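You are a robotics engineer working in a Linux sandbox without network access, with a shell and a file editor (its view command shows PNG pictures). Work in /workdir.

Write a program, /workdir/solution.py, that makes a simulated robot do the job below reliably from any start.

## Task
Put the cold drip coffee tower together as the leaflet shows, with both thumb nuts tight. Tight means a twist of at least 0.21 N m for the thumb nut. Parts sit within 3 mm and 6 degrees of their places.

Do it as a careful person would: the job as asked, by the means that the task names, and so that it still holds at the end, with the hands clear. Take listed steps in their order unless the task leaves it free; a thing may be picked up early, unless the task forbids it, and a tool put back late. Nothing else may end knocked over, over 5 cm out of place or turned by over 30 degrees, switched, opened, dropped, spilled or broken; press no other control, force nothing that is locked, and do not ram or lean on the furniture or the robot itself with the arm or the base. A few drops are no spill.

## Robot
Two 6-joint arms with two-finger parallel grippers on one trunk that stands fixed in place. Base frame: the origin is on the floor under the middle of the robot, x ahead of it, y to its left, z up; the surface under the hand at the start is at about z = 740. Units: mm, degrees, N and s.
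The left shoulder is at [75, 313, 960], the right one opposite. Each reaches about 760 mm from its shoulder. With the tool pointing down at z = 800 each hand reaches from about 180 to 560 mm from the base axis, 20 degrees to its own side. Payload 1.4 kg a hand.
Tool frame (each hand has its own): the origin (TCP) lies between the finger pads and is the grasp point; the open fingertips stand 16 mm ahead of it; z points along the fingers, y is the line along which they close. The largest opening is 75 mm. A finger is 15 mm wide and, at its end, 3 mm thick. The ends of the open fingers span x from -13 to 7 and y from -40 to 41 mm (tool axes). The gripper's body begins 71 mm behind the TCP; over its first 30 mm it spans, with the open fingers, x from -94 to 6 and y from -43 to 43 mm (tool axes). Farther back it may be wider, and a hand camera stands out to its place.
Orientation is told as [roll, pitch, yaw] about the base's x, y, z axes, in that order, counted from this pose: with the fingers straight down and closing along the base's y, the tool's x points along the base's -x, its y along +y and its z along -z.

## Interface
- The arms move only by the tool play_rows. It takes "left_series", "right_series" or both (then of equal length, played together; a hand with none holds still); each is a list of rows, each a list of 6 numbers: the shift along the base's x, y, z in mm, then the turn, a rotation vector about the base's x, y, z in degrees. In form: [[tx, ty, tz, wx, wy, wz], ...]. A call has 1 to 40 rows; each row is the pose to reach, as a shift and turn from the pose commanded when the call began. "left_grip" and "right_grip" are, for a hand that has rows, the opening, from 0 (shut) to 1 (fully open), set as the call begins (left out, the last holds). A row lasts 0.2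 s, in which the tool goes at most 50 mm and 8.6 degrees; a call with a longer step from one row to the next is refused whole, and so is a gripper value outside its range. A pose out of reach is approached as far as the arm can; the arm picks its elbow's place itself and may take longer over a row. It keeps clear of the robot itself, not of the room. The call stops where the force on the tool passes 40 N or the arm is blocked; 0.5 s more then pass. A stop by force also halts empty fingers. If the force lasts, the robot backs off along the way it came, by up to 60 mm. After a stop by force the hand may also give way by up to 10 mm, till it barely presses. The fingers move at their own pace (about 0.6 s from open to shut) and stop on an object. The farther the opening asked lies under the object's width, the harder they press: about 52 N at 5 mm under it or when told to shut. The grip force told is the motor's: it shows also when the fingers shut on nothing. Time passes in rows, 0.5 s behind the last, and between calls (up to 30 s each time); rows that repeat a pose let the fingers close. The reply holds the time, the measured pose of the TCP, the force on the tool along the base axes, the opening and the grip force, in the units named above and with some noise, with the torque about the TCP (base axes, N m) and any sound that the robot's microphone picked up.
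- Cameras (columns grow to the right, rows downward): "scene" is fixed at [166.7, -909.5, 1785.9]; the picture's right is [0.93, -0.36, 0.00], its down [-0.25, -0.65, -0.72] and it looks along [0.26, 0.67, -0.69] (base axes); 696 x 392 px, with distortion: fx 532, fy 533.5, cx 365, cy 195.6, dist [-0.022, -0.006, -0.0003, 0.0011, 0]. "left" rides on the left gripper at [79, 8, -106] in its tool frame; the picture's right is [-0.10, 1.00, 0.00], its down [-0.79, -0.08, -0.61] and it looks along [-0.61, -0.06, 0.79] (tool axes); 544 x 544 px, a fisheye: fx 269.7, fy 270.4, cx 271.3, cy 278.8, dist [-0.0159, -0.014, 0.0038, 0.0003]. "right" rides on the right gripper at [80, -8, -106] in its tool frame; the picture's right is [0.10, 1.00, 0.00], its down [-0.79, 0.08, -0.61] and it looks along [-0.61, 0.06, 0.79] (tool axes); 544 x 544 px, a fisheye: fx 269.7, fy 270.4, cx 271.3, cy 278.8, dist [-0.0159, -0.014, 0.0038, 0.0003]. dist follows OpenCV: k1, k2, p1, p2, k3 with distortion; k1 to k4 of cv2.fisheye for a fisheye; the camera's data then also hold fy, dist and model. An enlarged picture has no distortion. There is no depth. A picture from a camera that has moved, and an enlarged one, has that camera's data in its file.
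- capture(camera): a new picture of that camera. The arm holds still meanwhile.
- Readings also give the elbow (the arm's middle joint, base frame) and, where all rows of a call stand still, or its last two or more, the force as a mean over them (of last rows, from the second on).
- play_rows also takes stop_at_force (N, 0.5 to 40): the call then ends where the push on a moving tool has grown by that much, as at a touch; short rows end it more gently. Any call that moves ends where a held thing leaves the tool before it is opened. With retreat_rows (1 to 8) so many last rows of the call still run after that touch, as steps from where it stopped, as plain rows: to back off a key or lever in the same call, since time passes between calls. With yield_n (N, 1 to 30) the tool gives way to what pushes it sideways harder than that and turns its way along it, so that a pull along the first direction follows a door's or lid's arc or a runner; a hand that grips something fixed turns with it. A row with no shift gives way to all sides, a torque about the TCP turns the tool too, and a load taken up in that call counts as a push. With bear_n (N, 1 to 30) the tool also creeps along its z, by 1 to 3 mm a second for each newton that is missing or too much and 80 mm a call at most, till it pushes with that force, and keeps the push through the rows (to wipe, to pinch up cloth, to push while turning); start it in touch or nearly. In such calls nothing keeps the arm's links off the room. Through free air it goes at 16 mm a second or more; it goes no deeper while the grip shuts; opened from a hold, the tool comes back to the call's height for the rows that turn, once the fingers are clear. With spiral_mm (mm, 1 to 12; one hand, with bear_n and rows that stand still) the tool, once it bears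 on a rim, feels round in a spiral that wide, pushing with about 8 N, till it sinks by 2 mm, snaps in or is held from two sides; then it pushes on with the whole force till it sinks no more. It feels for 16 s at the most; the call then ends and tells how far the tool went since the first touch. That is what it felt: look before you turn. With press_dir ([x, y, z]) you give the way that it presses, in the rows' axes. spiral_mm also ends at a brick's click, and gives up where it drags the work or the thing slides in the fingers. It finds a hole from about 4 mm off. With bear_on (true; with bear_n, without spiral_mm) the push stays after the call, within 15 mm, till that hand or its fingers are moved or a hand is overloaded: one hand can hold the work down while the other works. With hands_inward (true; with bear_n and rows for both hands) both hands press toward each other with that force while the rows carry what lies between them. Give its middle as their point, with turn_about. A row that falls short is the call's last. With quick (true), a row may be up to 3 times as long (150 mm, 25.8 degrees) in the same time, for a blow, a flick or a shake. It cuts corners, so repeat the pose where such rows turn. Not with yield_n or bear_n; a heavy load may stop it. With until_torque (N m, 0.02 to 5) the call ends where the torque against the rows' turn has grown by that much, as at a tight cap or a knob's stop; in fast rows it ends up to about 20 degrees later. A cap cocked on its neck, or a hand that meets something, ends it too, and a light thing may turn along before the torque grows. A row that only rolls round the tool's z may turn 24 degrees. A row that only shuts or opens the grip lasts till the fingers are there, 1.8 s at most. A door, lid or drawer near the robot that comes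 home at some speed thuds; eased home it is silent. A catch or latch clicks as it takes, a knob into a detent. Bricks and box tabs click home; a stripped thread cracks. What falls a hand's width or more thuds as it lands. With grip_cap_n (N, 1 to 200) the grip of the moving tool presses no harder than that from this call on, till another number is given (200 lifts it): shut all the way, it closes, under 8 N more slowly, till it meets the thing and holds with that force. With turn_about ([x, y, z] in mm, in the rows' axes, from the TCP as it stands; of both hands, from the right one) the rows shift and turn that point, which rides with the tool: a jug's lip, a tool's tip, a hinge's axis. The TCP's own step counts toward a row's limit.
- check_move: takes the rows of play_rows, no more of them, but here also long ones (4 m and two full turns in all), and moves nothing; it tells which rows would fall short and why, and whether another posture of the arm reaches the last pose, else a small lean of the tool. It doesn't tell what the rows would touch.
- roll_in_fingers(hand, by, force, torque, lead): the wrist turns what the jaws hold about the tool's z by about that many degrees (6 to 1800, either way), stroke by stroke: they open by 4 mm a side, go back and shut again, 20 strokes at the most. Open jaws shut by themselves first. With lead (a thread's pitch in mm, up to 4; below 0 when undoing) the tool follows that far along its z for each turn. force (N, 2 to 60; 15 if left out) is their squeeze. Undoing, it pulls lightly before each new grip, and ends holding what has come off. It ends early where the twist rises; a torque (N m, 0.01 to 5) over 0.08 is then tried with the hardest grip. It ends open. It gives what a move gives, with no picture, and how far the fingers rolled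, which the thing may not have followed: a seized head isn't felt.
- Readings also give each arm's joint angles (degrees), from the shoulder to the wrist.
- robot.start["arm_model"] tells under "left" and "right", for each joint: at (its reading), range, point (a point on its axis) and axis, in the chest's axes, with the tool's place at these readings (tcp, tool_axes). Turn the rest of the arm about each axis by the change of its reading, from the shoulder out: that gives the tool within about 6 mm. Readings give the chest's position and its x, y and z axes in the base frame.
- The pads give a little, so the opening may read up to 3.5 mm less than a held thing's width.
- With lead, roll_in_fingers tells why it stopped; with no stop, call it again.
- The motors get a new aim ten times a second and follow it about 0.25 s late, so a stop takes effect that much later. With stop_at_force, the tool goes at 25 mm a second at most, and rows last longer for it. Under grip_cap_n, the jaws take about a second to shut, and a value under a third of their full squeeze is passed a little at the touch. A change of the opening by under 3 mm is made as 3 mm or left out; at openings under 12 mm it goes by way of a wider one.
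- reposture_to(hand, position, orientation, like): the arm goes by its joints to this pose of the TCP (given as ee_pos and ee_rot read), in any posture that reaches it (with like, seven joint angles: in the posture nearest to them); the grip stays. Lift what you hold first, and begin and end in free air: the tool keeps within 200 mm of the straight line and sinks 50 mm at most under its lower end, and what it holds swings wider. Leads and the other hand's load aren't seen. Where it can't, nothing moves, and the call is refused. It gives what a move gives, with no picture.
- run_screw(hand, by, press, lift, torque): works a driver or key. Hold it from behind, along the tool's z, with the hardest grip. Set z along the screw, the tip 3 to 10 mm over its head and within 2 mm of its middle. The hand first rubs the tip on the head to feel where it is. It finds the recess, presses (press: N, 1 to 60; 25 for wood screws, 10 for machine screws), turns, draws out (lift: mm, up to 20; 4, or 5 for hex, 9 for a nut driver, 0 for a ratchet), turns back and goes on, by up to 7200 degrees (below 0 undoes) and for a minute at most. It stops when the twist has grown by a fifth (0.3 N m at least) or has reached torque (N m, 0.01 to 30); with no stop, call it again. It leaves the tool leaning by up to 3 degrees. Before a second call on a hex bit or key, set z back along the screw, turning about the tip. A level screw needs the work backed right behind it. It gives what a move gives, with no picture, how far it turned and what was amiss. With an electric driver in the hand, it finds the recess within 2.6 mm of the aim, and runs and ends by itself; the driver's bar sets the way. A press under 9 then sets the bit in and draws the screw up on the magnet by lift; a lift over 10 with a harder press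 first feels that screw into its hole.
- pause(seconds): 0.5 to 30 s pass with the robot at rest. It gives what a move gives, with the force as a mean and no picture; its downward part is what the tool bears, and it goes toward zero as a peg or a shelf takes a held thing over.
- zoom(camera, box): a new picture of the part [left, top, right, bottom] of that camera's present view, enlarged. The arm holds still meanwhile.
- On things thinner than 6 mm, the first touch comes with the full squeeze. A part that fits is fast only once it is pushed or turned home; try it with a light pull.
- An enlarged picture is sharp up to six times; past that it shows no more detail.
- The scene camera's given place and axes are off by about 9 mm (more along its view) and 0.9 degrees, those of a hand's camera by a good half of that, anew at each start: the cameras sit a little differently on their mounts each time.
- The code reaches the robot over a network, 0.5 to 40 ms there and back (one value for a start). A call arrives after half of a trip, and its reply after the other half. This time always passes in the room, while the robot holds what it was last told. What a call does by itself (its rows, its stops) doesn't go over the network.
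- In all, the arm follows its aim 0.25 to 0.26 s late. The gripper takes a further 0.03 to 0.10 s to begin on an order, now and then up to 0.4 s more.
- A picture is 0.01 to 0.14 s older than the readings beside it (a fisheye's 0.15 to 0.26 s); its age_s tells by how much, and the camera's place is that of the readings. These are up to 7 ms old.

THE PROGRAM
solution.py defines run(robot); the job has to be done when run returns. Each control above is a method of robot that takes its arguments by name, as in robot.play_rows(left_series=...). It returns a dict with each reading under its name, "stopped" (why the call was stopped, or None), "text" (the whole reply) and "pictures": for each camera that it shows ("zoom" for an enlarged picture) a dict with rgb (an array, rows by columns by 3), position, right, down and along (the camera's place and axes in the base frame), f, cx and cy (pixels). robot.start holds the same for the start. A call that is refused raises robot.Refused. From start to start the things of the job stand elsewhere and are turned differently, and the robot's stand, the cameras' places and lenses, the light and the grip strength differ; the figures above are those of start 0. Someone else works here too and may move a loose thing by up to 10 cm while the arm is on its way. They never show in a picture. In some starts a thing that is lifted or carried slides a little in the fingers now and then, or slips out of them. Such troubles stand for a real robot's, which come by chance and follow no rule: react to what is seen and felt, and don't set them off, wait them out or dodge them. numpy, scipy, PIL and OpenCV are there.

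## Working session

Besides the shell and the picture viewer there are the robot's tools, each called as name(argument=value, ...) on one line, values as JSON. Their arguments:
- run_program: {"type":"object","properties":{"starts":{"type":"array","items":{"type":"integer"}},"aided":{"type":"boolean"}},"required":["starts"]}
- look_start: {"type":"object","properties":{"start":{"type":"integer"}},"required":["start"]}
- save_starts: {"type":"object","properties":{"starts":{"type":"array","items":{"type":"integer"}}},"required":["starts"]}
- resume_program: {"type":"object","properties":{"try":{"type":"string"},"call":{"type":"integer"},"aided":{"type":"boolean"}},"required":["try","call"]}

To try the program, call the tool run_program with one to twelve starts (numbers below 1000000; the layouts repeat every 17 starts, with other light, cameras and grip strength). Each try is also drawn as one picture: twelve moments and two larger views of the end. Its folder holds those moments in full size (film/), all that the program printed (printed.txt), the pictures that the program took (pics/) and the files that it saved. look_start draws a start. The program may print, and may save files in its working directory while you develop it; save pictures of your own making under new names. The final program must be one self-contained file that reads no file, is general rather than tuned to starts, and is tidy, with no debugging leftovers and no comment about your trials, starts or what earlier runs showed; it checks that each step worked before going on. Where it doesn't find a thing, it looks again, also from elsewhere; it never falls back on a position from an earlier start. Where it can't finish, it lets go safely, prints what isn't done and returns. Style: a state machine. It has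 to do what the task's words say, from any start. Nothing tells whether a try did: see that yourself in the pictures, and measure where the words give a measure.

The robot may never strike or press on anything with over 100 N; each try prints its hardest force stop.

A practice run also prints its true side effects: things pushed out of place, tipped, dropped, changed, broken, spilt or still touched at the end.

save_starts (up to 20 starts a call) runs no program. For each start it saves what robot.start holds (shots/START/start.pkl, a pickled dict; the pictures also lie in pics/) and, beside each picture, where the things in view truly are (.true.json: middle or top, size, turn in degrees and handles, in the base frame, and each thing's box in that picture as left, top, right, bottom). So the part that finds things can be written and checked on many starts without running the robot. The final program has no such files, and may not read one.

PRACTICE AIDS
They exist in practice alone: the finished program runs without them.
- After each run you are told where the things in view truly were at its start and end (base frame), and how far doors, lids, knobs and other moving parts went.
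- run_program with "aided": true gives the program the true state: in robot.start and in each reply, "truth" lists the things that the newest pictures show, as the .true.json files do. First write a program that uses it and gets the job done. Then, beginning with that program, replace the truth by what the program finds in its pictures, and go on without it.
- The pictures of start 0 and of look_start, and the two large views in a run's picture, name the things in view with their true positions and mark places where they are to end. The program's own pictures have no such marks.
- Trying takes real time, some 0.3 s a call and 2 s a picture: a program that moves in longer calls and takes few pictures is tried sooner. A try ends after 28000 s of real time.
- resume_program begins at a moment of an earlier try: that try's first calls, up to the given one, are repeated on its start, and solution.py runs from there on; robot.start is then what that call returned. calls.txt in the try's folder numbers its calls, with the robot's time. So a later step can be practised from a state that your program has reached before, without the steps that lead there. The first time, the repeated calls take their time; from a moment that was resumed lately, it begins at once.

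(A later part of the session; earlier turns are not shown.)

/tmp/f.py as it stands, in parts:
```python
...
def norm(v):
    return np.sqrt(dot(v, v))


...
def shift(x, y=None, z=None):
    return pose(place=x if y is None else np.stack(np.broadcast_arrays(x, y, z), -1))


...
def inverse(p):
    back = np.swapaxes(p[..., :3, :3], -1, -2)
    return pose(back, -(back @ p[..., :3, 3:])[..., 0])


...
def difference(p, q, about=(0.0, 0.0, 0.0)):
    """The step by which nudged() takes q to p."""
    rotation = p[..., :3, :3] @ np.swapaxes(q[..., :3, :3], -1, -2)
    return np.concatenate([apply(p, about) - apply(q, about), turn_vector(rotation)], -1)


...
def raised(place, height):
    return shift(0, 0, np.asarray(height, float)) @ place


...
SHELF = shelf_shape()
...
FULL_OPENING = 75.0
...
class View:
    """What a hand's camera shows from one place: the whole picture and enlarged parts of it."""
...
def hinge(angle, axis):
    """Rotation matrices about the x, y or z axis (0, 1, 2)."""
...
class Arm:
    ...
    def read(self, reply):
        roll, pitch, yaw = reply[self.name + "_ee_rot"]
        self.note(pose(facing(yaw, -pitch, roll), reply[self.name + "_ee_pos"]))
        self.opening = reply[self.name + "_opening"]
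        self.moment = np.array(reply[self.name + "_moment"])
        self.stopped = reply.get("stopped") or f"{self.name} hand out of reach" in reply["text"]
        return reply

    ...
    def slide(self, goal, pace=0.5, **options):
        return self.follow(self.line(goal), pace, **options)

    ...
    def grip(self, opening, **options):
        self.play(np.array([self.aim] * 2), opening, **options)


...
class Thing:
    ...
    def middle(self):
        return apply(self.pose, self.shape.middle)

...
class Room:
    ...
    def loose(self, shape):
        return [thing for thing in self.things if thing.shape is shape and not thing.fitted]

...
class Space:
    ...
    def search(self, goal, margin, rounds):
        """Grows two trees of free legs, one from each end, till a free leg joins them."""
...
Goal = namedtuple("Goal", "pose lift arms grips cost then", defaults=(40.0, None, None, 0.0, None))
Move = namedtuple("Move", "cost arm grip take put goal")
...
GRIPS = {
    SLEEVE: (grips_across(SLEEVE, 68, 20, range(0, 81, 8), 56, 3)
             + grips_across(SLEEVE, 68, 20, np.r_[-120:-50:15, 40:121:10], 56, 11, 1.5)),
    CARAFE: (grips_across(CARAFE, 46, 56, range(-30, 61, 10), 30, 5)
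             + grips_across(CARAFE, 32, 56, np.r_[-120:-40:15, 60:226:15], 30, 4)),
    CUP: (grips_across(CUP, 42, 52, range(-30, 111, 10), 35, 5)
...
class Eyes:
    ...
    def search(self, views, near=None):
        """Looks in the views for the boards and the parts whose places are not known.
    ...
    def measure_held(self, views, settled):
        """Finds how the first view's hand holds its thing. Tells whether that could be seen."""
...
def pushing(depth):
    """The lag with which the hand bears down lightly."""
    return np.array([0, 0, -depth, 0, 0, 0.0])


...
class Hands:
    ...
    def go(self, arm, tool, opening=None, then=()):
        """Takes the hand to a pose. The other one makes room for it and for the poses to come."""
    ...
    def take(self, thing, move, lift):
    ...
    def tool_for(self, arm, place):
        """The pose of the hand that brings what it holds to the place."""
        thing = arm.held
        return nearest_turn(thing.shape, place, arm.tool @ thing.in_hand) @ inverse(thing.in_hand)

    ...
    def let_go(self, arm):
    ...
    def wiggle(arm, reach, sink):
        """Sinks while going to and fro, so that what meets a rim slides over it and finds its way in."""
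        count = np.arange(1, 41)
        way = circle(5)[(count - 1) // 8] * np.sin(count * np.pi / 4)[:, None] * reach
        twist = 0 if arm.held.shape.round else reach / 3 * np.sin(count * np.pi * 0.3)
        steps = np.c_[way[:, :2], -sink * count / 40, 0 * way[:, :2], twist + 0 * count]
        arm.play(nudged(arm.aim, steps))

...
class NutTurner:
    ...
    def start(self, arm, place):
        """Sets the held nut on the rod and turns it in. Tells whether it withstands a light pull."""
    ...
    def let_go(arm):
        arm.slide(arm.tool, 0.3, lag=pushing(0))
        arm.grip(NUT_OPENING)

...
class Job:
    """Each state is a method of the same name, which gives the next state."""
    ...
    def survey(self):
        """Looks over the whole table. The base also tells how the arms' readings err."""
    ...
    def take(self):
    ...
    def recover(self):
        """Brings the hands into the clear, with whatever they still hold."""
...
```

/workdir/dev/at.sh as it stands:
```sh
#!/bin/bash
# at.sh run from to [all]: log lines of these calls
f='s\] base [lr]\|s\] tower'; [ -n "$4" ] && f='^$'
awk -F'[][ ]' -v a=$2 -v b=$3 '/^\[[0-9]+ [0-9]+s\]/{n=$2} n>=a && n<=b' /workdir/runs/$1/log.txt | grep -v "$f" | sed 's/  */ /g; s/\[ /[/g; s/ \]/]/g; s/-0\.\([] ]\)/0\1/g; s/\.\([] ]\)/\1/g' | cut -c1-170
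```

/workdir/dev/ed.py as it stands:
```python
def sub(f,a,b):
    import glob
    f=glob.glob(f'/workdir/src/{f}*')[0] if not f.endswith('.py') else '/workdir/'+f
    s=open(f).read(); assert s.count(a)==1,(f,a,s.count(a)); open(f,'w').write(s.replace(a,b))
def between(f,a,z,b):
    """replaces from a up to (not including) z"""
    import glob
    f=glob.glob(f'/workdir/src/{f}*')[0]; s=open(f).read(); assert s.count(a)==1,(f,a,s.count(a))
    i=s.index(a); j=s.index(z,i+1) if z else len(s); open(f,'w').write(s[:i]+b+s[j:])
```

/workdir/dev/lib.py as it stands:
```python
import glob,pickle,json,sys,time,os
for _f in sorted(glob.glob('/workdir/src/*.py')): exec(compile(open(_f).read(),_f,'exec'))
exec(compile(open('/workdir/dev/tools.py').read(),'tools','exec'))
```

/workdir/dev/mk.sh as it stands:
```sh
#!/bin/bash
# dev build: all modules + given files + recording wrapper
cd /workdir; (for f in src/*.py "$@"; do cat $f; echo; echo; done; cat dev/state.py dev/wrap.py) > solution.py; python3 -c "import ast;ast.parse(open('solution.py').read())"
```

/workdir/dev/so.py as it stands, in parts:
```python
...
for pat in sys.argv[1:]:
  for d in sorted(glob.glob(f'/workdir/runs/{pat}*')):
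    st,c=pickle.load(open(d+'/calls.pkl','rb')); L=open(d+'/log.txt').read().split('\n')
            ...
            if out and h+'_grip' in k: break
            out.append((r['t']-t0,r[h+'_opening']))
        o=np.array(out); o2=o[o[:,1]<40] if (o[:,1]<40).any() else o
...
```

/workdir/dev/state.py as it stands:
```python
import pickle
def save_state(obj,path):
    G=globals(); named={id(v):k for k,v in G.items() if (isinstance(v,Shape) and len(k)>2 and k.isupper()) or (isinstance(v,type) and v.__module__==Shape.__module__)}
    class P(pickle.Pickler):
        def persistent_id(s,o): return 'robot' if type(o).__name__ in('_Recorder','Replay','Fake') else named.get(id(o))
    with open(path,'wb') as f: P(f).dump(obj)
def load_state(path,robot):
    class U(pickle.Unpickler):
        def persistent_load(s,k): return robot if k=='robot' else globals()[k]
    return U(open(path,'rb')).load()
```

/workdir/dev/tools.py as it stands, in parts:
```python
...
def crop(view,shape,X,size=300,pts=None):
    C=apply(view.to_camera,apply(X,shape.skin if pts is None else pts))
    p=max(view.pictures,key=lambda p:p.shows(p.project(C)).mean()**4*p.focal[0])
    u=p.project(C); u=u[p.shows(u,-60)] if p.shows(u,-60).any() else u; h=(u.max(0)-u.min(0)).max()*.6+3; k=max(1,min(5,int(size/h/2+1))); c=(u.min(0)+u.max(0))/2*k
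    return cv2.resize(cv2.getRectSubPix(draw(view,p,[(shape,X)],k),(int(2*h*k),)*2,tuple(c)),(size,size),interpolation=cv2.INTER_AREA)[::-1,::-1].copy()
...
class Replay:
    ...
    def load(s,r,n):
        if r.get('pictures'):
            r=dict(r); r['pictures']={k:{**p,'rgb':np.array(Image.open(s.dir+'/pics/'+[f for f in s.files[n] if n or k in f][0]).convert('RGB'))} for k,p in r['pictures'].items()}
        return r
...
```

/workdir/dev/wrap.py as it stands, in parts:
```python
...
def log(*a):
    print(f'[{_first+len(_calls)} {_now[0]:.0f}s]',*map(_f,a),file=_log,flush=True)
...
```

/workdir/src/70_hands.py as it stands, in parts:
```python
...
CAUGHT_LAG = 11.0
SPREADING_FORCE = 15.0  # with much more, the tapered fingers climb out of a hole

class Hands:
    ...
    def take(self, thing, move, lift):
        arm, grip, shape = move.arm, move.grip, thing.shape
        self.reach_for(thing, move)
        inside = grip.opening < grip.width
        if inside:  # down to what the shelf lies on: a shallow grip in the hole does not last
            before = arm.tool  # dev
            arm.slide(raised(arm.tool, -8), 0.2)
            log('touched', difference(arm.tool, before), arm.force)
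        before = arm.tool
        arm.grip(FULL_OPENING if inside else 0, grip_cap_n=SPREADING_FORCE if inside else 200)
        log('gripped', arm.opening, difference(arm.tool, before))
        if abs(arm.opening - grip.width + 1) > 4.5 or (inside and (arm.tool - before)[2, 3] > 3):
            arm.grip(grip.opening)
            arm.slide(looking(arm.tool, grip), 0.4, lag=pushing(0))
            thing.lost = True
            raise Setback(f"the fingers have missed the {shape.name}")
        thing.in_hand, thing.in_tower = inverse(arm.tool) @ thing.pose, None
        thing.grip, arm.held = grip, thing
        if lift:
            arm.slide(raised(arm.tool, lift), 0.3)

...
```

```bash
cd /workdir && bash dev/at.sh 048_start70 898 1112 | grep -v "^\[[0-9]* [0-9]*s\] \(--\|got clear\|found\|again\)"; echo; bash dev/at.sh 048_start82 960 1125 | grep -v "^\[[0-9]* [0-9]*s\] \(got clear\|found\|again\)"; bash dev/at.sh 048_start85 462 472
```

```text
[901 791s] take shelf left pitch 36.0 0.83 1.0 [-1.6 -0.3 -6.3 0.2 -0.1 -0.2] [0.7 60.1 66.1 14.7 3 5.8]
[904 796s] arrived [-0.2 0 0.7 0.1 0.2 -0.1]
[905 797s] touched [1.2 -0.3 -0.9 0.1 -0.3 -0.1] [-1.3 0.5 2.3]
[906 804s] gripped 32.4 [7.6 1.2 7.9 1 -1.7 -0.4]
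[908 807s] SETBACK Setback('the fingers have missed the shelf') 
[932 819s] move shelf 6.89 [666.3 315.1 754.3] 0.23 to [311.9 -3.9 946] 0.0 False
[937 829s] take shelf left pitch 36.0 0.79 1.0 [-4 1 -6.3 0.1 0.1 0.5] [1.3 62 62.3 16.9 6 10.2]
[941 835s] arrived [0.1 -0.8 0.3 -0.2 0.1 -0.2]
[942 836s] touched [0.8 0.1 -2 0 -0.1 0] [-2.9 0.1 1.2]
[943 842s] gripped 29.9 [5.9 -1.7 4.8 0.1 -1.8 -0.2]
[945 846s] SETBACK Setback('the fingers have missed the shelf') 
[968 856s] move shelf 7.53 [670.6 315.6 754.3] 0.24 to [311.9 -3.9 946] 0.0 False
[973 866s] take shelf left pitch 36.0 0.83 1.0 [-4 -0.4 -5.5 0.2 0.2 0.3] [-2.2 63.9 58.3 19.8 -12.5 -15.7]
[975 870s] arrived [-0.5 0 0.1 0 -0.1 0.1]
[976 872s] touched [2.3 -0.2 -3.5 0 -0.4 0.3] [-10.2 -0.3 2.6]
[977 878s] gripped 27.2 [1.3 -0.3 2.3 0.4 -0.5 0]
[994 891s] held [0.77, 0.59] [0.85, 0.73] [0.2 -2 0.2 -1.2 -2.2] [-0.6 0.2 0.1] [0.5 1.8 0.1] 27.4
[994 891s] line up [-0.4 3.3 -17.9 1.3 2.5 0.3]
[1009 899s] held [0.78, 0.74] [0.85, 0.66] [-0.4 -0.1 -0.1 0 -0.3] [-0.1 0.1 0.1] [-0.3 -1.4 0.1] 27.6
[1009 899s] line up [-1.2 -1.3 -0.5 -0.1 0.2 -0.2]
[1023 905s] held [0.78, 0.83] [0.85, 0.65] [-0.3 0.2 -0.1 -0.1 -0.1] [0.3 0 0.1] [0 0.2 -0.2] 27.6
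[1023 905s] line up [1.4 0.4 0.5 -0.2 0.1 0.4]
[1037 912s] held [0.77, 0.72] [0.85, 0.67] [0 0.1 0.3 -0.1 0] [0.3 -0.1 -0.2] [0.2 0.8 -0.1] 27.7
[1037 912s] line up [-0.9 -0.6 -0.6 0.3 -0.1 -0.2]
[1051 918s] held [0.79, 0.78] [0.85, 0.67] [1.1 -0.4 -0.5 -0.2 -0.3] [-0.8 0.2 0.3] [-0.1 -0.5 0.2] 27.8
[1051 918s] line up [-0.6 1.5 1.7 0 0.2 0.4]
[1053 922s] down 3 [0.2 -0.5 3.1] [0.6 0.6 0 0 0 0] [-1.2 2.7 -1.9] 27.8
[1054 925s] down 0 [-0.1 -0.6 0.6] [1.3 0.7 -0.7 0 0 0] [-1.3 2.4 -3] 27.8
[1055 926s] down -4 [-0.2 -0.1 -4] [1.2 0.7 -0.2 0 -0.3 0] [-2.5 4.5 -2.2] 27.8
[1056 928s] down -9 [0.3 0 -7.8] [1.3 1.1 -1.2 0.2 -0.3 0.2] [0.3 0.1 2.4] 27.8
[1057 932s] down -14 [-0.7 1.5 -7.5] [-1.2 -0.7 -6 0.2 0.7 -0.2] [1.2 -4.1 2] 27.8
[1058 933s] down -25 [-0.4 1.3 -9.7] [-0.8 -0.8 -15.1 0.6 1.7 0] [-2.3 0.6 6.7] 28.4
[1059 936s] down -7.66 [0.8 -0.4 -7.2] [0.5 1.1 -0.5 0 0.1 0] [-0.3 3.4 -2] 28.4
[1060 944s] stirred [1.3 -0.6 -13.4] [0.6 1.1 -1.3 0.5 0.1 -0.1]
[1061 946s] down -25 [1.6 -0.5 -17.4] [0.6 1.5 -7.1 1 0.2 0] [-1.7 2.8 -0.4] 28.6
[1062 947s] down -15.43 [0.9 -0.6 -15.2] [0.5 1 -0.5 0.4 0.1 -0.2] [3.1 -5 1.6] 28.6
[1063 956s] stirred [1.5 -0.7 -18.3] [1 1.4 -4.2 1 0.1 0]
[1064 957s] down -25 [0.2 0.6 -18.5] [-0.5 0.4 -6.5 1 0.1 -0.3] [-2.3 2.2 0] 28.8
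[1066 959s] seated [1.1 -0.6 1.3] [0.1 0.1 -2.9 0.4 0.1 -0.3] [1.1 1.3 3.9]
[1068 962s] let go [4.3 -6.3 12.2 -2.2 -1.4 -0.4]
[1070 966s] rocked [3.5 -12.2 11.5 -2.8 -1.7 -0.4] [-0.6 3.1 0]
[1071 969s] rocked [3.8 -13.2 10.7 -3.4 -1.2 -0.5] [-2.7 6 0]
[1072 972s] rocked [2.8 -12.1 10 -3 -1.2 -0.5] [-1.4 3.6 -1.8]
[1073 975s] rocked [3.6 -12.2 11.6 -3.1 -1.5 -0.6] [-1.2 3.7 -3.1]
[1074 978s] rocked [4.6 -12.2 11 -3.6 -1.2 -0.6] [-2 4.5 -2.3]
[1075 981s] rocked [3.4 -12.3 10.4 -3.1 -1.2 -0.2] [2 -0.9 1.2]
[1076 984s] rocked [4.6 -12.1 12.2 -3.2 -1.6 -0.5] [-1.1 4 -2]
[1077 987s] rocked [5.4 -12.2 10.7 -3.7 -1.3 -0.1] [-1.9 6.1 -3.6]
[1078 990s] rocked [3.8 -12.9 10.1 -3.1 -1.2 -0.4] [-1.4 4.2 -1.5]
[1079 993s] rocked [4 -12.3 11.7 -2.8 -1.4 -0.4] [-2.7 6 -5.2]
[1080 996s] rocked [4.1 -12.6 11 -3.5 -1.1 -0.4] [-1 2.5 -2.4]
[1081 999s] rocked [2.8 -12.3 10.4 -2.9 -1.4 -0.5] [0.9 0.6 -0.4]
[1082 1002s] rocked [3.4 -11.8 10.8 -2.9 -1.1 -0.5] [0 3.2 -2]
[1083 1004s] rocked [3.8 -12.5 10.5 -3.1 -0.9 -0.5] [-2.1 3.5 -3.6]
[1084 1007s] rocked [3.1 -11.9 10.4 -2.9 -1.4 -0.3] [-1.1 6.9 -3.5]
[1094 1007s] over [0.54, 0.4] [0.91, 0.81] [-1.8 0.9 13.3 -3.6 3.8] [-1.6 -4.5 9.6 0.6 2.1]
[1094 1007s] check shelf 0.54 [0.4 0.6 11.6] 4.83
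[1110 1017s] over [0.38, 0.29] [0.9, 1.0] [-0.6 0.2 -0.6 0.7 -1.6] [3.4 4.3 20.1 0.9 -2.2]
[1110 1017s] check shelf 0.38 [-9 -6.1 6.5] 2.17
[1110 1017s] SETBACK Setback('the shelf is not to be seen on the tower') 

[963 770s] -- CHOOSE
[963 770s] -- TAKE
[963 770s] move shelf 6.58 [618.5 -67.9 754.3] 0.2 to [316.6 -3.2 946] 0.0 False
[968 777s] take shelf right pitch 36.0 0.8 1.0 [3 4.3 -5.9 -0.1 0.3 0.2] [22.3 62.3 61.5 15 -8.9 -8.1]
[972 782s] arrived [0.3 -0.8 1 -0.1 -0.2 -0.1]
[973 784s] touched [1.8 0.7 -0.4 0.2 -0.4 0] [-0.8 -0.7 1.3]
[974 790s] gripped 26.9 [2.1 0 0.5 -0.1 -0.4 -0.3]
[975 792s] -- LINE_UP
[989 810s] held [0.8, 0.82] [0.8, 0.83] [3.3 0.6 -0.5 0.2 -3.9] [-0.1 -0.1 0] [0.1 0 0] 28.1
[989 810s] line up [-2.4 -3 -17.8 0.5 4.1 -1.3]
[1004 821s] held [0.77, 0.63] [0.8, 0.83] [0.4 0.2 -0.2 -0.1 0.1] [-0.4 -0.3 0.1] [-0.5 1.2 0.7] 28.1
[1004 821s] line up [-0.6 1.5 0 0.3 0 0.2]
[1016 824s] held [0.78, 0.72] [0.8, 0.83] [-0.4 -0.3 0.1 -0.2 0.1] [0 0 -0.1] [0.3 -0.2 0.1] 28.1
[1016 824s] line up [1.2 -0.8 0 0.2 -0.2 0]
[1031 837s] held [0.79, 0.8] [0.8, 0.83] [-0.6 -0.5 0.3 -0.1 -0.4] [0.7 0.5 -0.5] [-0.4 0.6 0.2] 28.1
[1031 837s] line up [0.3 0.2 0.4 0.1 0.4 0.2]
[1031 837s] -- INSERT
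[1032 839s] down 3 [0.3 -0.5 5.5] [-0.5 -0.4 -3.1 -0.2 0.4 0] [2.4 4 2.8] 28.1
[1033 841s] down 0 [0.3 1.3 1.2] [0.9 -1.1 -1.4 0 0.2 -0.3] [-2.3 -4 -2.9] 28.1
[1034 843s] down -4 [-1 -0.5 -3.1] [0.2 -0.4 -1.1 0.1 0.2 -0.2] [2.8 4.1 2] 28.1
[1035 846s] down -9 [-0.4 -0.3 -8.1] [-0.4 -0.1 -1.2 0 0.2 -0.1] [-2.9 -2.8 -2.7] 28.1
[1036 850s] down -14 [-0.7 0.4 -13.4] [0.2 0.4 -0.8 0.3 0.1 0] [-2.8 -4 -3.4] 28.1
[1037 852s] down -25 [0.6 0.3 -19.4] [0.5 -0.6 -6.7 -0.4 0.6 -0.2] [2.7 3.5 4] 28.1
[1039 854s] seated [0.1 0 0.4] [0.2 -0.1 -3.7 -0.3 0.4 -0.1] [-3 -1 3.3]
[1040 855s] stopped play_rows stopped in row 1 (right hand): the force on the tool passed its limit at 40 N (the readings are from after the stop); the commanded pose is 
[1042 857s] let go [-0.4 -0.2 15.3 1.2 -0.6 0]
[1044 861s] rocked [-3.4 -1.6 13.9 1.1 -0.4 0.3] [3.5 4.6 -0.6]
[1045 864s] rocked [-2.1 -0.2 13.2 1.1 -0.1 0.5] [-1.6 -1.5 -1.4]
[1046 867s] rocked [-3.3 -1.4 13.6 1.2 -0.4 0.9] [2.2 3.8 -0.2]
[1047 870s] rocked [-3.6 -2.6 13.7 1 -0.5 0.6] [4.3 6.6 0.1]
[1048 873s] rocked [-2.3 -0.2 12.7 1 -0.1 0.4] [0.8 0.2 -0.1]
[1049 876s] rocked [-2.9 -1.7 12.9 0.9 -0.4 0.7] [2.9 4.5 0.1]
[1050 879s] rocked [-3.2 -2.2 13 1.2 -0.5 0.4] [2.8 2.4 0.3]
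[1051 882s] rocked [-1.8 -0.8 12.5 1 -0.3 0.3] [-0.1 0.1 0.3]
[1052 885s] rocked [-2.2 -2 12.6 0.7 -0.5 0.6] [0.7 3.2 -0.2]
[1053 888s] rocked [-2.9 3.8 4.4 1.5 0.3 0.8] [-0.2 1.2 0.4]
[1053 888s] -- CHECK
[1069 888s] over [0.76, 0.4] [0.81, 0.95] [-5.7 1.2 11.5 -6.9 -1] [1.6 -1.7 7.8 0.5 2.1]
[1069 888s] check shelf 0.76 [2.4 3.7 9.9] 6.8
[1069 888s] -- CHECK
[1083 894s] over [0.46, 0.37] [1.0, 1.0] [-16.1 -13 17.3 -5.5 1] [-0.5 -0.1 9.1 0.1 0.3]
[1083 894s] check shelf 0.46 [1.5 2.9 9.8] 3.77
[1083 894s] -- RESEAT
[1083 894s] -- TAKE
[1083 894s] move shelf 3.39 [323.4 -11.9 961.8] 3.77 to [326.1 -14.2 946] 0.0 False
[1088 899s] take shelf right pitch 22.0 0.74 0.87 [-3.6 0.2 1.4 -3 -0.4 -2.8] [50.4 15.6 86.6 53 0.7 0.8]
[1091 903s] arrived [0.6 0.2 1.5 0.2 -0.2 0]
[1092 905s] touched [-0.5 -0.7 -6.3 0.2 -0.1 -0.1] [0.5 0.8 0.3]
[1093 910s] gripped 22.6 [0.5 0.5 0.3 0.3 -0.3 0]
[1093 910s] -- INSERT
[1094 913s] down -9 [-1.3 4.4 -6] [4.4 0.3 -3.1 0.1 -0.6 0.6] [0 3.6 4] 23.0
[1095 914s] down -14 [-1.5 5.1 -6.2] [5.4 0.4 -8.6 -0.2 -0.4 0.6] [-3 -1.1 4.2] 23.0
[1096 916s] down -4.18 [-1.7 6.1 -5] [5.9 0.4 0.8 0.1 -1.1 0.5] [-3.2 -3.3 -2.9] 23.0
[1097 925s] stirred [-1.8 7.4 -6.4] [7.3 0.7 -6.5 -0.2 -1 -0.9]
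[1098 926s] down -14 [-1.8 7.3 -6.5] [7.4 0.5 -8.1 -0.2 -1 -0.8] [-2.1 1 4.5] 23.0
[1099 930s] down -4.47 [-2 7.1 -5.5] [7 0.4 1 0.4 -1.4 -1] [1.2 2.5 1.9] 23.4
[1100 938s] stirred [-1.7 7.1 -6.5] [7.2 0.3 -6.8 -0.1 -0.9 -0.8]
[1101 940s] down -14 [-1.7 7 -6.6] [7.2 0.4 -8.1 -0.1 -1 -0.8] [-1 1.4 6.1] 23.4
[1102 941s] down -4.65 [-1.9 7 -5.5] [6.9 0.3 0.8 0.2 -1.2 -1] [-1 0.1 0.3] 23.4
[1103 950s] stirred [-1.4 7.3 -6.4] [7.4 -0.2 -7 -0.3 -1 -0.7]
[1104 951s] down -14 [-1.3 7.2 -6.5] [7.3 0 -8.1 -0.2 -1.1 -0.6] [-1.8 2.1 4.5] 23.8
[1105 953s] seated [-0.9 7.8 14.7] [0.1 -0.7 -4.2 -0.8 0.4 0] [4.2 5.6 3.6]
[1105 953s] SETBACK Setback('the shelf does not go in') 
[1105 953s] -- RECOVER
[1108 956s] -- CHOOSE
[1108 956s] -- LINE_UP
[1120 958s] SETBACK Setback('the tower is not where it was') 
[1120 958s] -- RECOVER
[1122 961s] -- CHOOSE
[1122 961s] -- FIND_BASE
[465 434s] take shelf left pitch 22.0 0.86 1.0 [2 1.7 -6.1 0 -0.6 -1.1] [-6.4 51.7 77.9 27.7 2.1 5.1]
[467 437s] arrived [0.4 -0.5 1.2 -0.1 0 0.2]
[468 438s] touched [0 0 -0.8 0 0 0] [0.1 0.8 3]
[469 440s] gripped 74.9 [3.7 3 0.7 0.5 -0.8 0.1]
[471 447s] SETBACK Setback('the fingers have missed the shelf') 
[471 447s] -- RECOVER
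[472 448s] -- CHOOSE
[472 448s] -- SEARCH
```

```bash
cd /workdir && bash dev/at.sh 048_start85 458 505 | grep "shelf"; cat dev/pic.py | head -20; python3 - <<'E'
import pickle
for r,a,b in [('048_start70',1084,1112),('048_start82',1053,1084)]:
    st,c=pickle.load(open(f'/workdir/runs/{r}/calls.pkl','rb'))
    print(r,[(i,c[i-1][0][0],c[i-1][1].get('camera','')[:1],[int(v) for v in c[i-1][1].get('box',[])][:4]) for i in range(a,b) if c[i-1][0] in('zoom','capture')])
E
cat dev/x8.py
```

```text
[460 427s] move shelf 4.57 [558.9 240.5 755.2] 0.52 to [321.7 3 848] 0.0 False
[465 434s] take shelf left pitch 22.0 0.86 1.0 [2 1.7 -6.1 0 -0.6 -1.1] [-6.4 51.7 77.9 27.7 2.1 5.1]
[471 447s] SETBACK Setback('the fingers have missed the shelf') 
[494 458s] found shelf 0.85 [626.5 259.7 747.5] 0.27
[494 458s] again shelf 0.8 [705.7 327.3 746.9] 8.29
[494 458s] move shelf 5.99 [626.5 259.7 754.4] 0.27 to [321.7 3 848] 0.0 False
[499 469s] take shelf left pitch 30.0 0.84 1.0 [-4.1 1.4 -6.6 0 -0.1 0.2] [-3 60.2 63.6 25.3 5.5 8.6]
# pic.py run cols size call...: the pictures of these calls (turned upright) -> dev/m.png
exec(open('/workdir/dev/lib.py').read())
rp=Replay(sys.argv[1]); cols,size=int(sys.argv[2]),int(sys.argv[3]); ims=[]
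d='/workdir/runs/'+sys.argv[1]; first_=int(open(d+'/from.txt').read().split('_')[-1][:-4]) if os.path.exists(d+'/from.txt') else 0
for n in map(int,sys.argv[4:]):
    r=rp.load(rp.calls[n-first_-1][2],n-first_); k,p=list(r['pictures'].items())[0]; im=p['rgb'] if k=='scene' else p['rgb'][::-1,::-1]
    s=size/max(im.shape[:2]); im=cv2.resize((255*(im/255.)**.8).astype(np.uint8),None,fx=s,fy=s,interpolation=cv2.INTER_AREA)[:size,:size]
    W=np.zeros((size,size,3),np.uint8); W[:im.shape[0],:im.shape[1]]=im; ims.append(label(W,str(n)))
sheet(ims,cols)
048_start70 [(1085, 'c', 'r', []), (1086, 'z', 'r', [209, 0, 323, 94]), (1087, 'z', 'r', [258, 138, 291, 219]), (1088, 'z', 'r', [230, 88, 267, 191]), (1089, 'c', 'l', []), (1090, 'z', 'l', [123, 3, 345, 155]), (1091, 'z', 'l', [331, 128, 398, 261]), (1092, 'z', 'l', [134, 191, 172, 315]), (1093, 'z', 'l', [88, 177, 434, 323]), (1094, 'z', 'r', [199, 141, 304, 214]), (1101, 'c', 'r', []), (1102, 'z', 'r', [182, 12, 340, 136]), (1103, 'z', 'r', [274, 173, 306, 256]), (1104, 'z', 'r', [183, 123, 225, 223]), (1105, 'c', 'l', []), (1106, 'z', 'l', [185, 0, 364, 114]), (1107, 'z', 'l', [318, 79, 370, 200]), (1108, 'z', 'l', [225, 157, 259, 253]), (1109, 'z', 'l', [199, 112, 406, 240]), (1110, 'z', 'r', [158, 180, 322, 262])]
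048_start82 [(1054, 'c', 'l', []), (1055, 'z', 'l', [177, 0, 338, 94]), (1056, 'z', 'l', [212, 136, 246, 219]), (1057, 'z', 'l', [286, 88, 326, 191]), (1058, 'z', 'l', [177, 0, 343, 96]), (1059, 'z', 'l', [212, 135, 246, 217]), (1060, 'z', 'l', [299, 93, 339, 190]), (1061, 'z', 'l', [178, 0, 331, 90]), (1062, 'z', 'l', [212, 131, 245, 213]), (1063, 'z', 'l', [277, 82, 316, 183]), (1064, 'c', 'r', []), (1065, 'z', 'r', [165, 0, 377, 145]), (1066, 'z', 'r', [122, 79, 196, 206]), (1067, 'z', 'r', [316, 181, 349, 295]), (1068, 'z', 'r', [77, 93, 391, 291]), (1069, 'z', 'l', [195, 141, 361, 211]), (1074, 'c', 'l', []), (1075, 'z', 'l', [177, 0, 343, 95]), (1076, 'z', 'l', [212, 134, 246, 216]), (1077, 'z', 'l', [299, 94, 339, 191]), (1078, 'c', 'r', []), (1079, 'z', 'r', [182, 0, 353, 113]), (1080, 'z', 'r', [181, 76, 231, 192]), (1081, 'z', 'r', [282, 155, 315, 248]), (1082, 'z', 'r', [132, 120, 343, 241]), (1083, 'z', 'l', [194, 141, 361, 211])]
def run(robot):
    global SPREADING_FORCE
    job=Job(robot); job.survey(); hands=job.hands
    thing=min(job.room.loose(SHELF),key=lambda t:t.middle[0]); home=thing.pose
    for rep in range(3):
      for pitch in (32,42,52):
        for SPREADING_FORCE in (5,9,15):
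            if pitch==32 and rep: continue
            holds=job.planner.holds(thing,Goal(thing.pose,grips=[g for g in GRIPS[SHELF] if g.name[1]==pitch]))
            if not holds: log('X',pitch,'none'); break
            (arm,_),(cost,take,g)=min(holds.items(),key=lambda kv:kv[1][0])
            try:
                hands.take(thing,Move(0,arm,g,take,take,None),42); o1=arm.opening; t=arm.tool; place=thing.pose
                arm.slide(shift(-60,0,70)@t,1); o2=arm.opening
                hands.set_down(arm,place)
                log('X',pitch,SPREADING_FORCE,o1,o2)
            except Setback as e:
                log('X',pitch,SPREADING_FORCE,'FAIL',e); job.thing=thing; job.recover()
                if thing.lost: job.searches=0; job.search()
```

```bash
cd /workdir && export OMP_NUM_THREADS=1; python3 dev/pic.py 048_start70 2 600 1093 1094 && cp dev/m.png /tmp/m1.png && python3 dev/pic.py 048_start82 2 600 1068 1069 && python3 -c "
from PIL import Image
a=Image.open('/tmp/m1.png').crop((0,0,1200,420)); b=Image.open('/workdir/dev/m.png').crop((0,0,1200,380)); c=Image.new('RGB',(1200,800)); c.paste(a,(0,0)); c.paste(b,(0,420)); c.save('/workdir/dev/m.png')"; grep -h "\] X " runs/03[3-6]*/log.txt | cut -d' ' -f4- | tr '\n' '|'
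```

```text
12 0 27.7 27.7|12 1 27.3 27.3|12 2 26.0 26.2|22 0 27.1 27.1|22 1 25.5 25.5|22 2 28.2 28.2|32 0 26.4 26.4|32 1 FAIL the shelf has slipped out of the fingers|32 2 27.1 27.3|42 0 FAIL the fingers have missed the shelf|42 1 29.5 29.5|42 2 30.1 30.1|52 0 FAIL the fingers have missed the shelf|52 1 FAIL the fingers have missed the shelf|52 2 FAIL the fingers have missed the shelf|12 none|22 0 27.1 27.1|22 1 FAIL the shelf has slipped out of the fingers|22 2 28.8 29.0|32 0 FAIL the fingers have missed the shelf|32 1 26.6 26.6|32 2 27.1 27.3|42 0 FAIL the fingers have missed the shelf|42 1 29.5 29.5|42 2 29.5 29.5|52 0 FAIL the fingers have missed the shelf|52 none|12 0 26.3 26.3|12 1 26.6 26.6|12 2 25.8 25.8|22 0 29.1 29.1|22 1 27.4 27.4|22 2 27.4 27.4|32 0 27.7 28.3|32 1 FAIL the shelf is not where it was|32 2 29.1 29.1|42 0 FAIL the left hand was stopped|42 1 FAIL the fingers have missed the shelf|42 2 FAIL the fingers have missed the shelf|52 0 FAIL the fingers have missed the shelf|52 1 FAIL the fingers have missed the shelf|52 2 28.6 28.6|12 0 27.2 27.2|12 1 27.2 27.4|12 2 28.8 28.8|22 0 FAIL the fingers have missed the shelf|22 1 27.4 27.4|22 2 29.4 29.4|32 0 FAIL the fingers have missed the shelf|32 1 29.4 29.4|32 2 29.4 29.4|42 0 FAIL the shelf is not where it was|42 1 29.4 29.4|42 2 29.7 30.0|52 0 28.6 28.6|52 1 FAIL the fingers have missed the shelf|52 2 28.6 28.6|12 0 26.3 26.3|12 1 26.9 26.9|12 2 26.0 26.0|22 0 27.7 27.7|22 1 28.0 28.0|22 2 29.1 29.1|32 0 26.6 27.4|32 1 FAIL the shelf has slipped out of the fingers|32 2 25.8 25.8|42 0 FAIL the fingers have missed the shelf|42 1 FAIL the left hand was stopped|42 2 FAIL the left hand was stopped|52 0 FAIL the fingers have missed the shelf|52 1 28.6 28.6|52 2 FAIL the fingers have missed the shelf|12 0 28.6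 28.8|12 none|22 0 30.0 30.0|22 1 28.3 28.3|22 2 27.4 27.7|32 0 29.1 29.4|32 1 FAIL the shelf is not where it was|32 2 26.3 26.6|42 0 30.2 30.5|42 1 FAIL the fingers have missed the shelf|42 2 29.4 29.4|52 none|32 5 28.6 28.8|32 9 FAIL the shelf is not where it was|32 15 29.1 29.1|42 5 29.4 29.4|42 9 29.4 29.4|42 15 29.7 29.7|52 5 FAIL the fingers have missed the shelf|52 9 FAIL the fingers have missed the shelf|52 15 FAIL the fingers have missed the shelf|42 5 FAIL the fingers have missed the shelf|42 9 29.4 29.4|42 15 29.7 29.7|52 5 FAIL the fingers have missed the shelf|52 9 FAIL the fingers have missed the shelf|52 15 FAIL the fingers have missed the shelf|42 none|52 none|32 5 FAIL the fingers have missed the shelf|32 9 27.7 27.7|32 none|42 none|52 none|42 none|52 none|42 none|52 none|
```

View /workdir/dev/m.png

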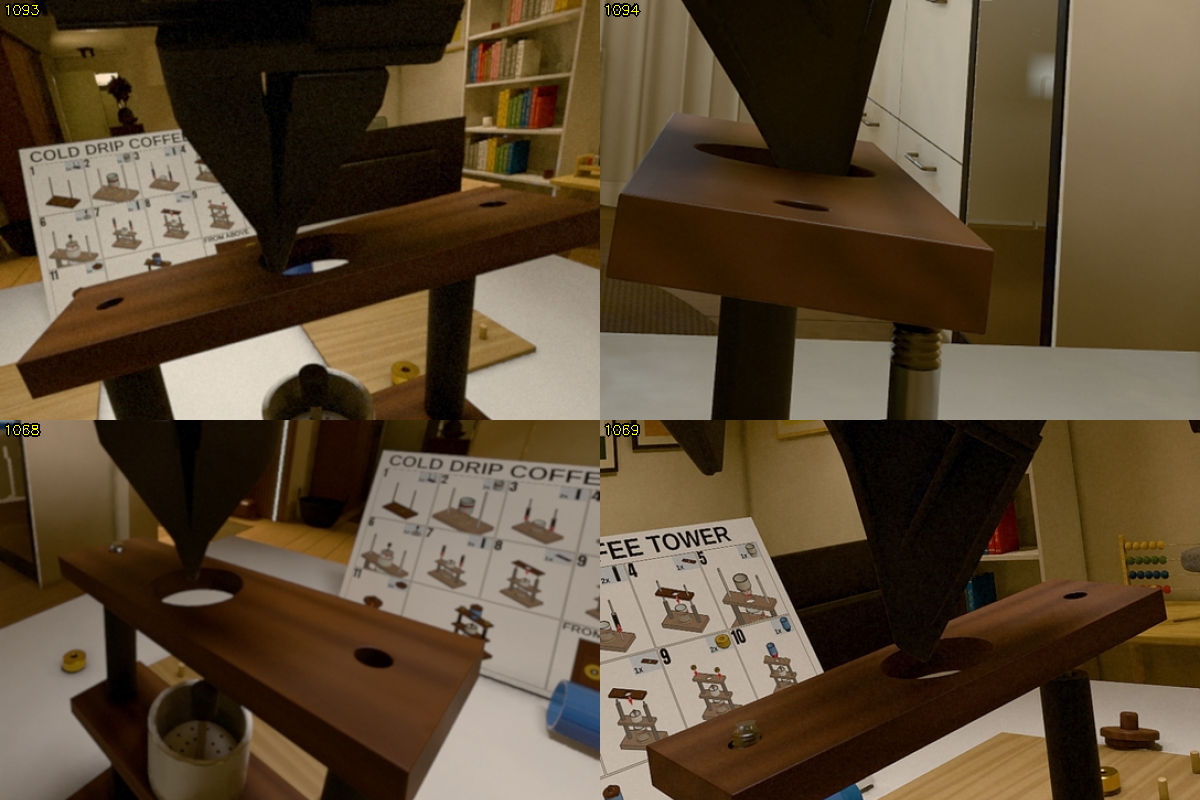

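```bash
cd /workdir && cat > dev/rl.py <<'E'
# rl.py runs: how the hand moves while the inside grip is released
import pickle,sys,glob,numpy as np
for pat in sys.argv[1:]:
  for d in sorted(glob.glob(f'/workdir/runs/{pat}*')):
    st,c=pickle.load(open(d+'/calls.pkl','rb')); on={}; last=None; out=[]
    for n,k,r in c:
        if n!='play_rows' or isinstance(r,str): continue
        for h in('left','right'):
            if h+'_grip' in k:
                if on.get(h) and last[h+'_opening']<40: out.append(f"{np.linalg.norm(np.subtract(r[h+'_ee_pos'],last[h+'_ee_pos'])):.1f}"+('!' if r.get('stopped') else ''))
                on[h]=k[h+'_grip']>.3 and k.get('grip_cap_n',200)<20
        last=r
    print(d[-12:].split('/')[-1].replace('_start','/'),*out,end=' | ')
E
python3 dev/rl.py 040 044 045 046 047 048; grep -n "grip_cap_n" src/*.py
```

```text
040/35 6.9 6.1 | 040/45 4.9 1.9 | 040/48 2.9 7.0 | 040/49 1.5 2.4 | 040/50 4.7 8.1 | 040/59 0.3 4.2 | 044/51 4.1 0.1 | 044/54 1.6 1.4 | 044/55 8.9 | 044/56 4.0 | 044/67 4.4 8.3 | 044/84 1.8 2.2 | 045/55 6.1 5.9! | 045/58 3.1 2.9 | 045/64 1.1 4.5 | 045/71 2.8 2.6 | 045/73 5.8 7.0 | 045/76 1.4 6.5 | 046/52 4.8 3.7 | 046/53 0.5 1.9 0.5 | 046/57 0.9 3.8 | 046/60 1.4 4.8 | 046/61 4.0 2.7 | 046/81 3.0 1.7 | 047/62 2.5 8.7 | 047/63 3.8 5.9 | 047/65 3.8 | 047/66 5.7 2.8 | 047/68 0.5 | 047/93 3.3 | 048/110 1.2 6.4 | 048/69 2.2 4.3 | 048/70 1.2 3.7 10.7 4.0 6.5 | 048/78 5.4 1.5 | 048/82 2.5 7.9! | 048/85 5.0 4.8 | src/70_hands.py:187:        arm.grip(FULL_OPENING if inside else 0, grip_cap_n=SPREADING_FORCE if inside else 200)
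src/70_hands.py:223:            arm.grip(grip.opening, grip_cap_n=200)
src/70_hands.py:321:                arm.grip(0, grip_cap_n=5)
src/75_base.py:140:        arm.grip(0, grip_cap_n=25)
src/75_base.py:149:        arm.grip(PULL_OPENING, grip_cap_n=200)
src/80_nuts.py:76:        arm.grip(0, grip_cap_n=force)
src/90_job.py:397:                arm.grip(thing.grip.opening, grip_cap_n=200)
src/90_job.py:401:                arm.grip(0 if arm.squeezing else None, grip_cap_n=200)
src/90_job.py:405:                arm.grip(arm.opening + 22, grip_cap_n=200)
src/90_job.py:425:                arm.grip(arm.opening + 22, grip_cap_n=200)
```

```bash
cd /workdir && python3 - <<'E'
exec(open('/workdir/dev/ed.py').read())
sub('70',"""        try:
            arm.grip(grip.opening, grip_cap_n=200)
        except Setback:  # a stop halts the fingers, too
            arm.grip(grip.opening)
        arm.slide(clear, 0.4, lag=pushing(0))
""","""        before = arm.tool  # dev
        try:
            arm.grip(grip.opening)
        except Setback:  # a stop halts the fingers, too
            arm.grip(grip.opening)
        log('released', arm.opening, difference(arm.tool, before))
        # The fingers obey late, so the cap on their force must stay until they have let go.
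        arm.slide(clear, 0.4, lag=pushing(0), grip_cap_n=200)
""")
sub('70',"arm.grip(FULL_OPENING if inside else 0, grip_cap_n","arm.grip(SPREAD if inside else 0, grip_cap_n")
sub('70',"SPREADING_FORCE = 15.0  # with much more, the","SPREAD, SPREADING_FORCE = 35.0, 15.0  # with much more force, the")
E
cat > dev/x9.py <<'E'
def run(robot):
    global SPREADING_FORCE
    job=Job(robot); job.survey(); hands=job.hands; rng=np.random.default_rng(int(robot.start['left_ee_pos'][0]*10))
    thing=min(job.room.loose(SHELF),key=lambda t:t.middle[0])
    combos=list(product((22,30,36),(4,8,15),(-2,0,2))); rng.shuffle(combos)
    for pitch,SPREADING_FORCE,fwd in combos:
        SPREADING_FORCE=float(SPREADING_FORCE)
        holds=job.planner.holds(thing,Goal(thing.pose,grips=[g for g in GRIPS[SHELF] if g.name[1]==pitch]))
        if not holds: log('X',pitch,'none'); continue
        (arm,_),(cost,take,g)=min(holds.items(),key=lambda kv:kv[1][0])
        g2=g._replace(pose=shift(fwd*hinge(g.name[0],2)[:,0])@g.pose); take=take@inverse(g.pose)@g2.pose
        log('X begin',pitch,SPREADING_FORCE,fwd,g.name[0])
        job.move=Move(0,arm,g2,take,take,Goal(thing.pose,then=thing.pose)); job.thing=thing
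        try:
            hands.take(thing,job.move,25); o1=arm.opening; place=thing.pose
            for k in range(2): hands.wiggle(arm,4,0)
            o2=arm.opening
            hands.eyes.measure_held([View(arm)],False)
            arm.slide(hands.tool_for(arm,raised(place,-4)),0.2); arm.slide(arm.tool,0.2,lag=pushing(2)); hands.let_go(arm)
            thing.pose=place
            log('X ok',o1,o2)
        except Setback as e:
            log('X FAIL',e); job.recover()
            if arm.held: hands.let_go(arm)
            if thing.lost: job.searches=0; job.search()
E
bash dev/mk.sh dev/x9.py
```

```text
(no output)
```

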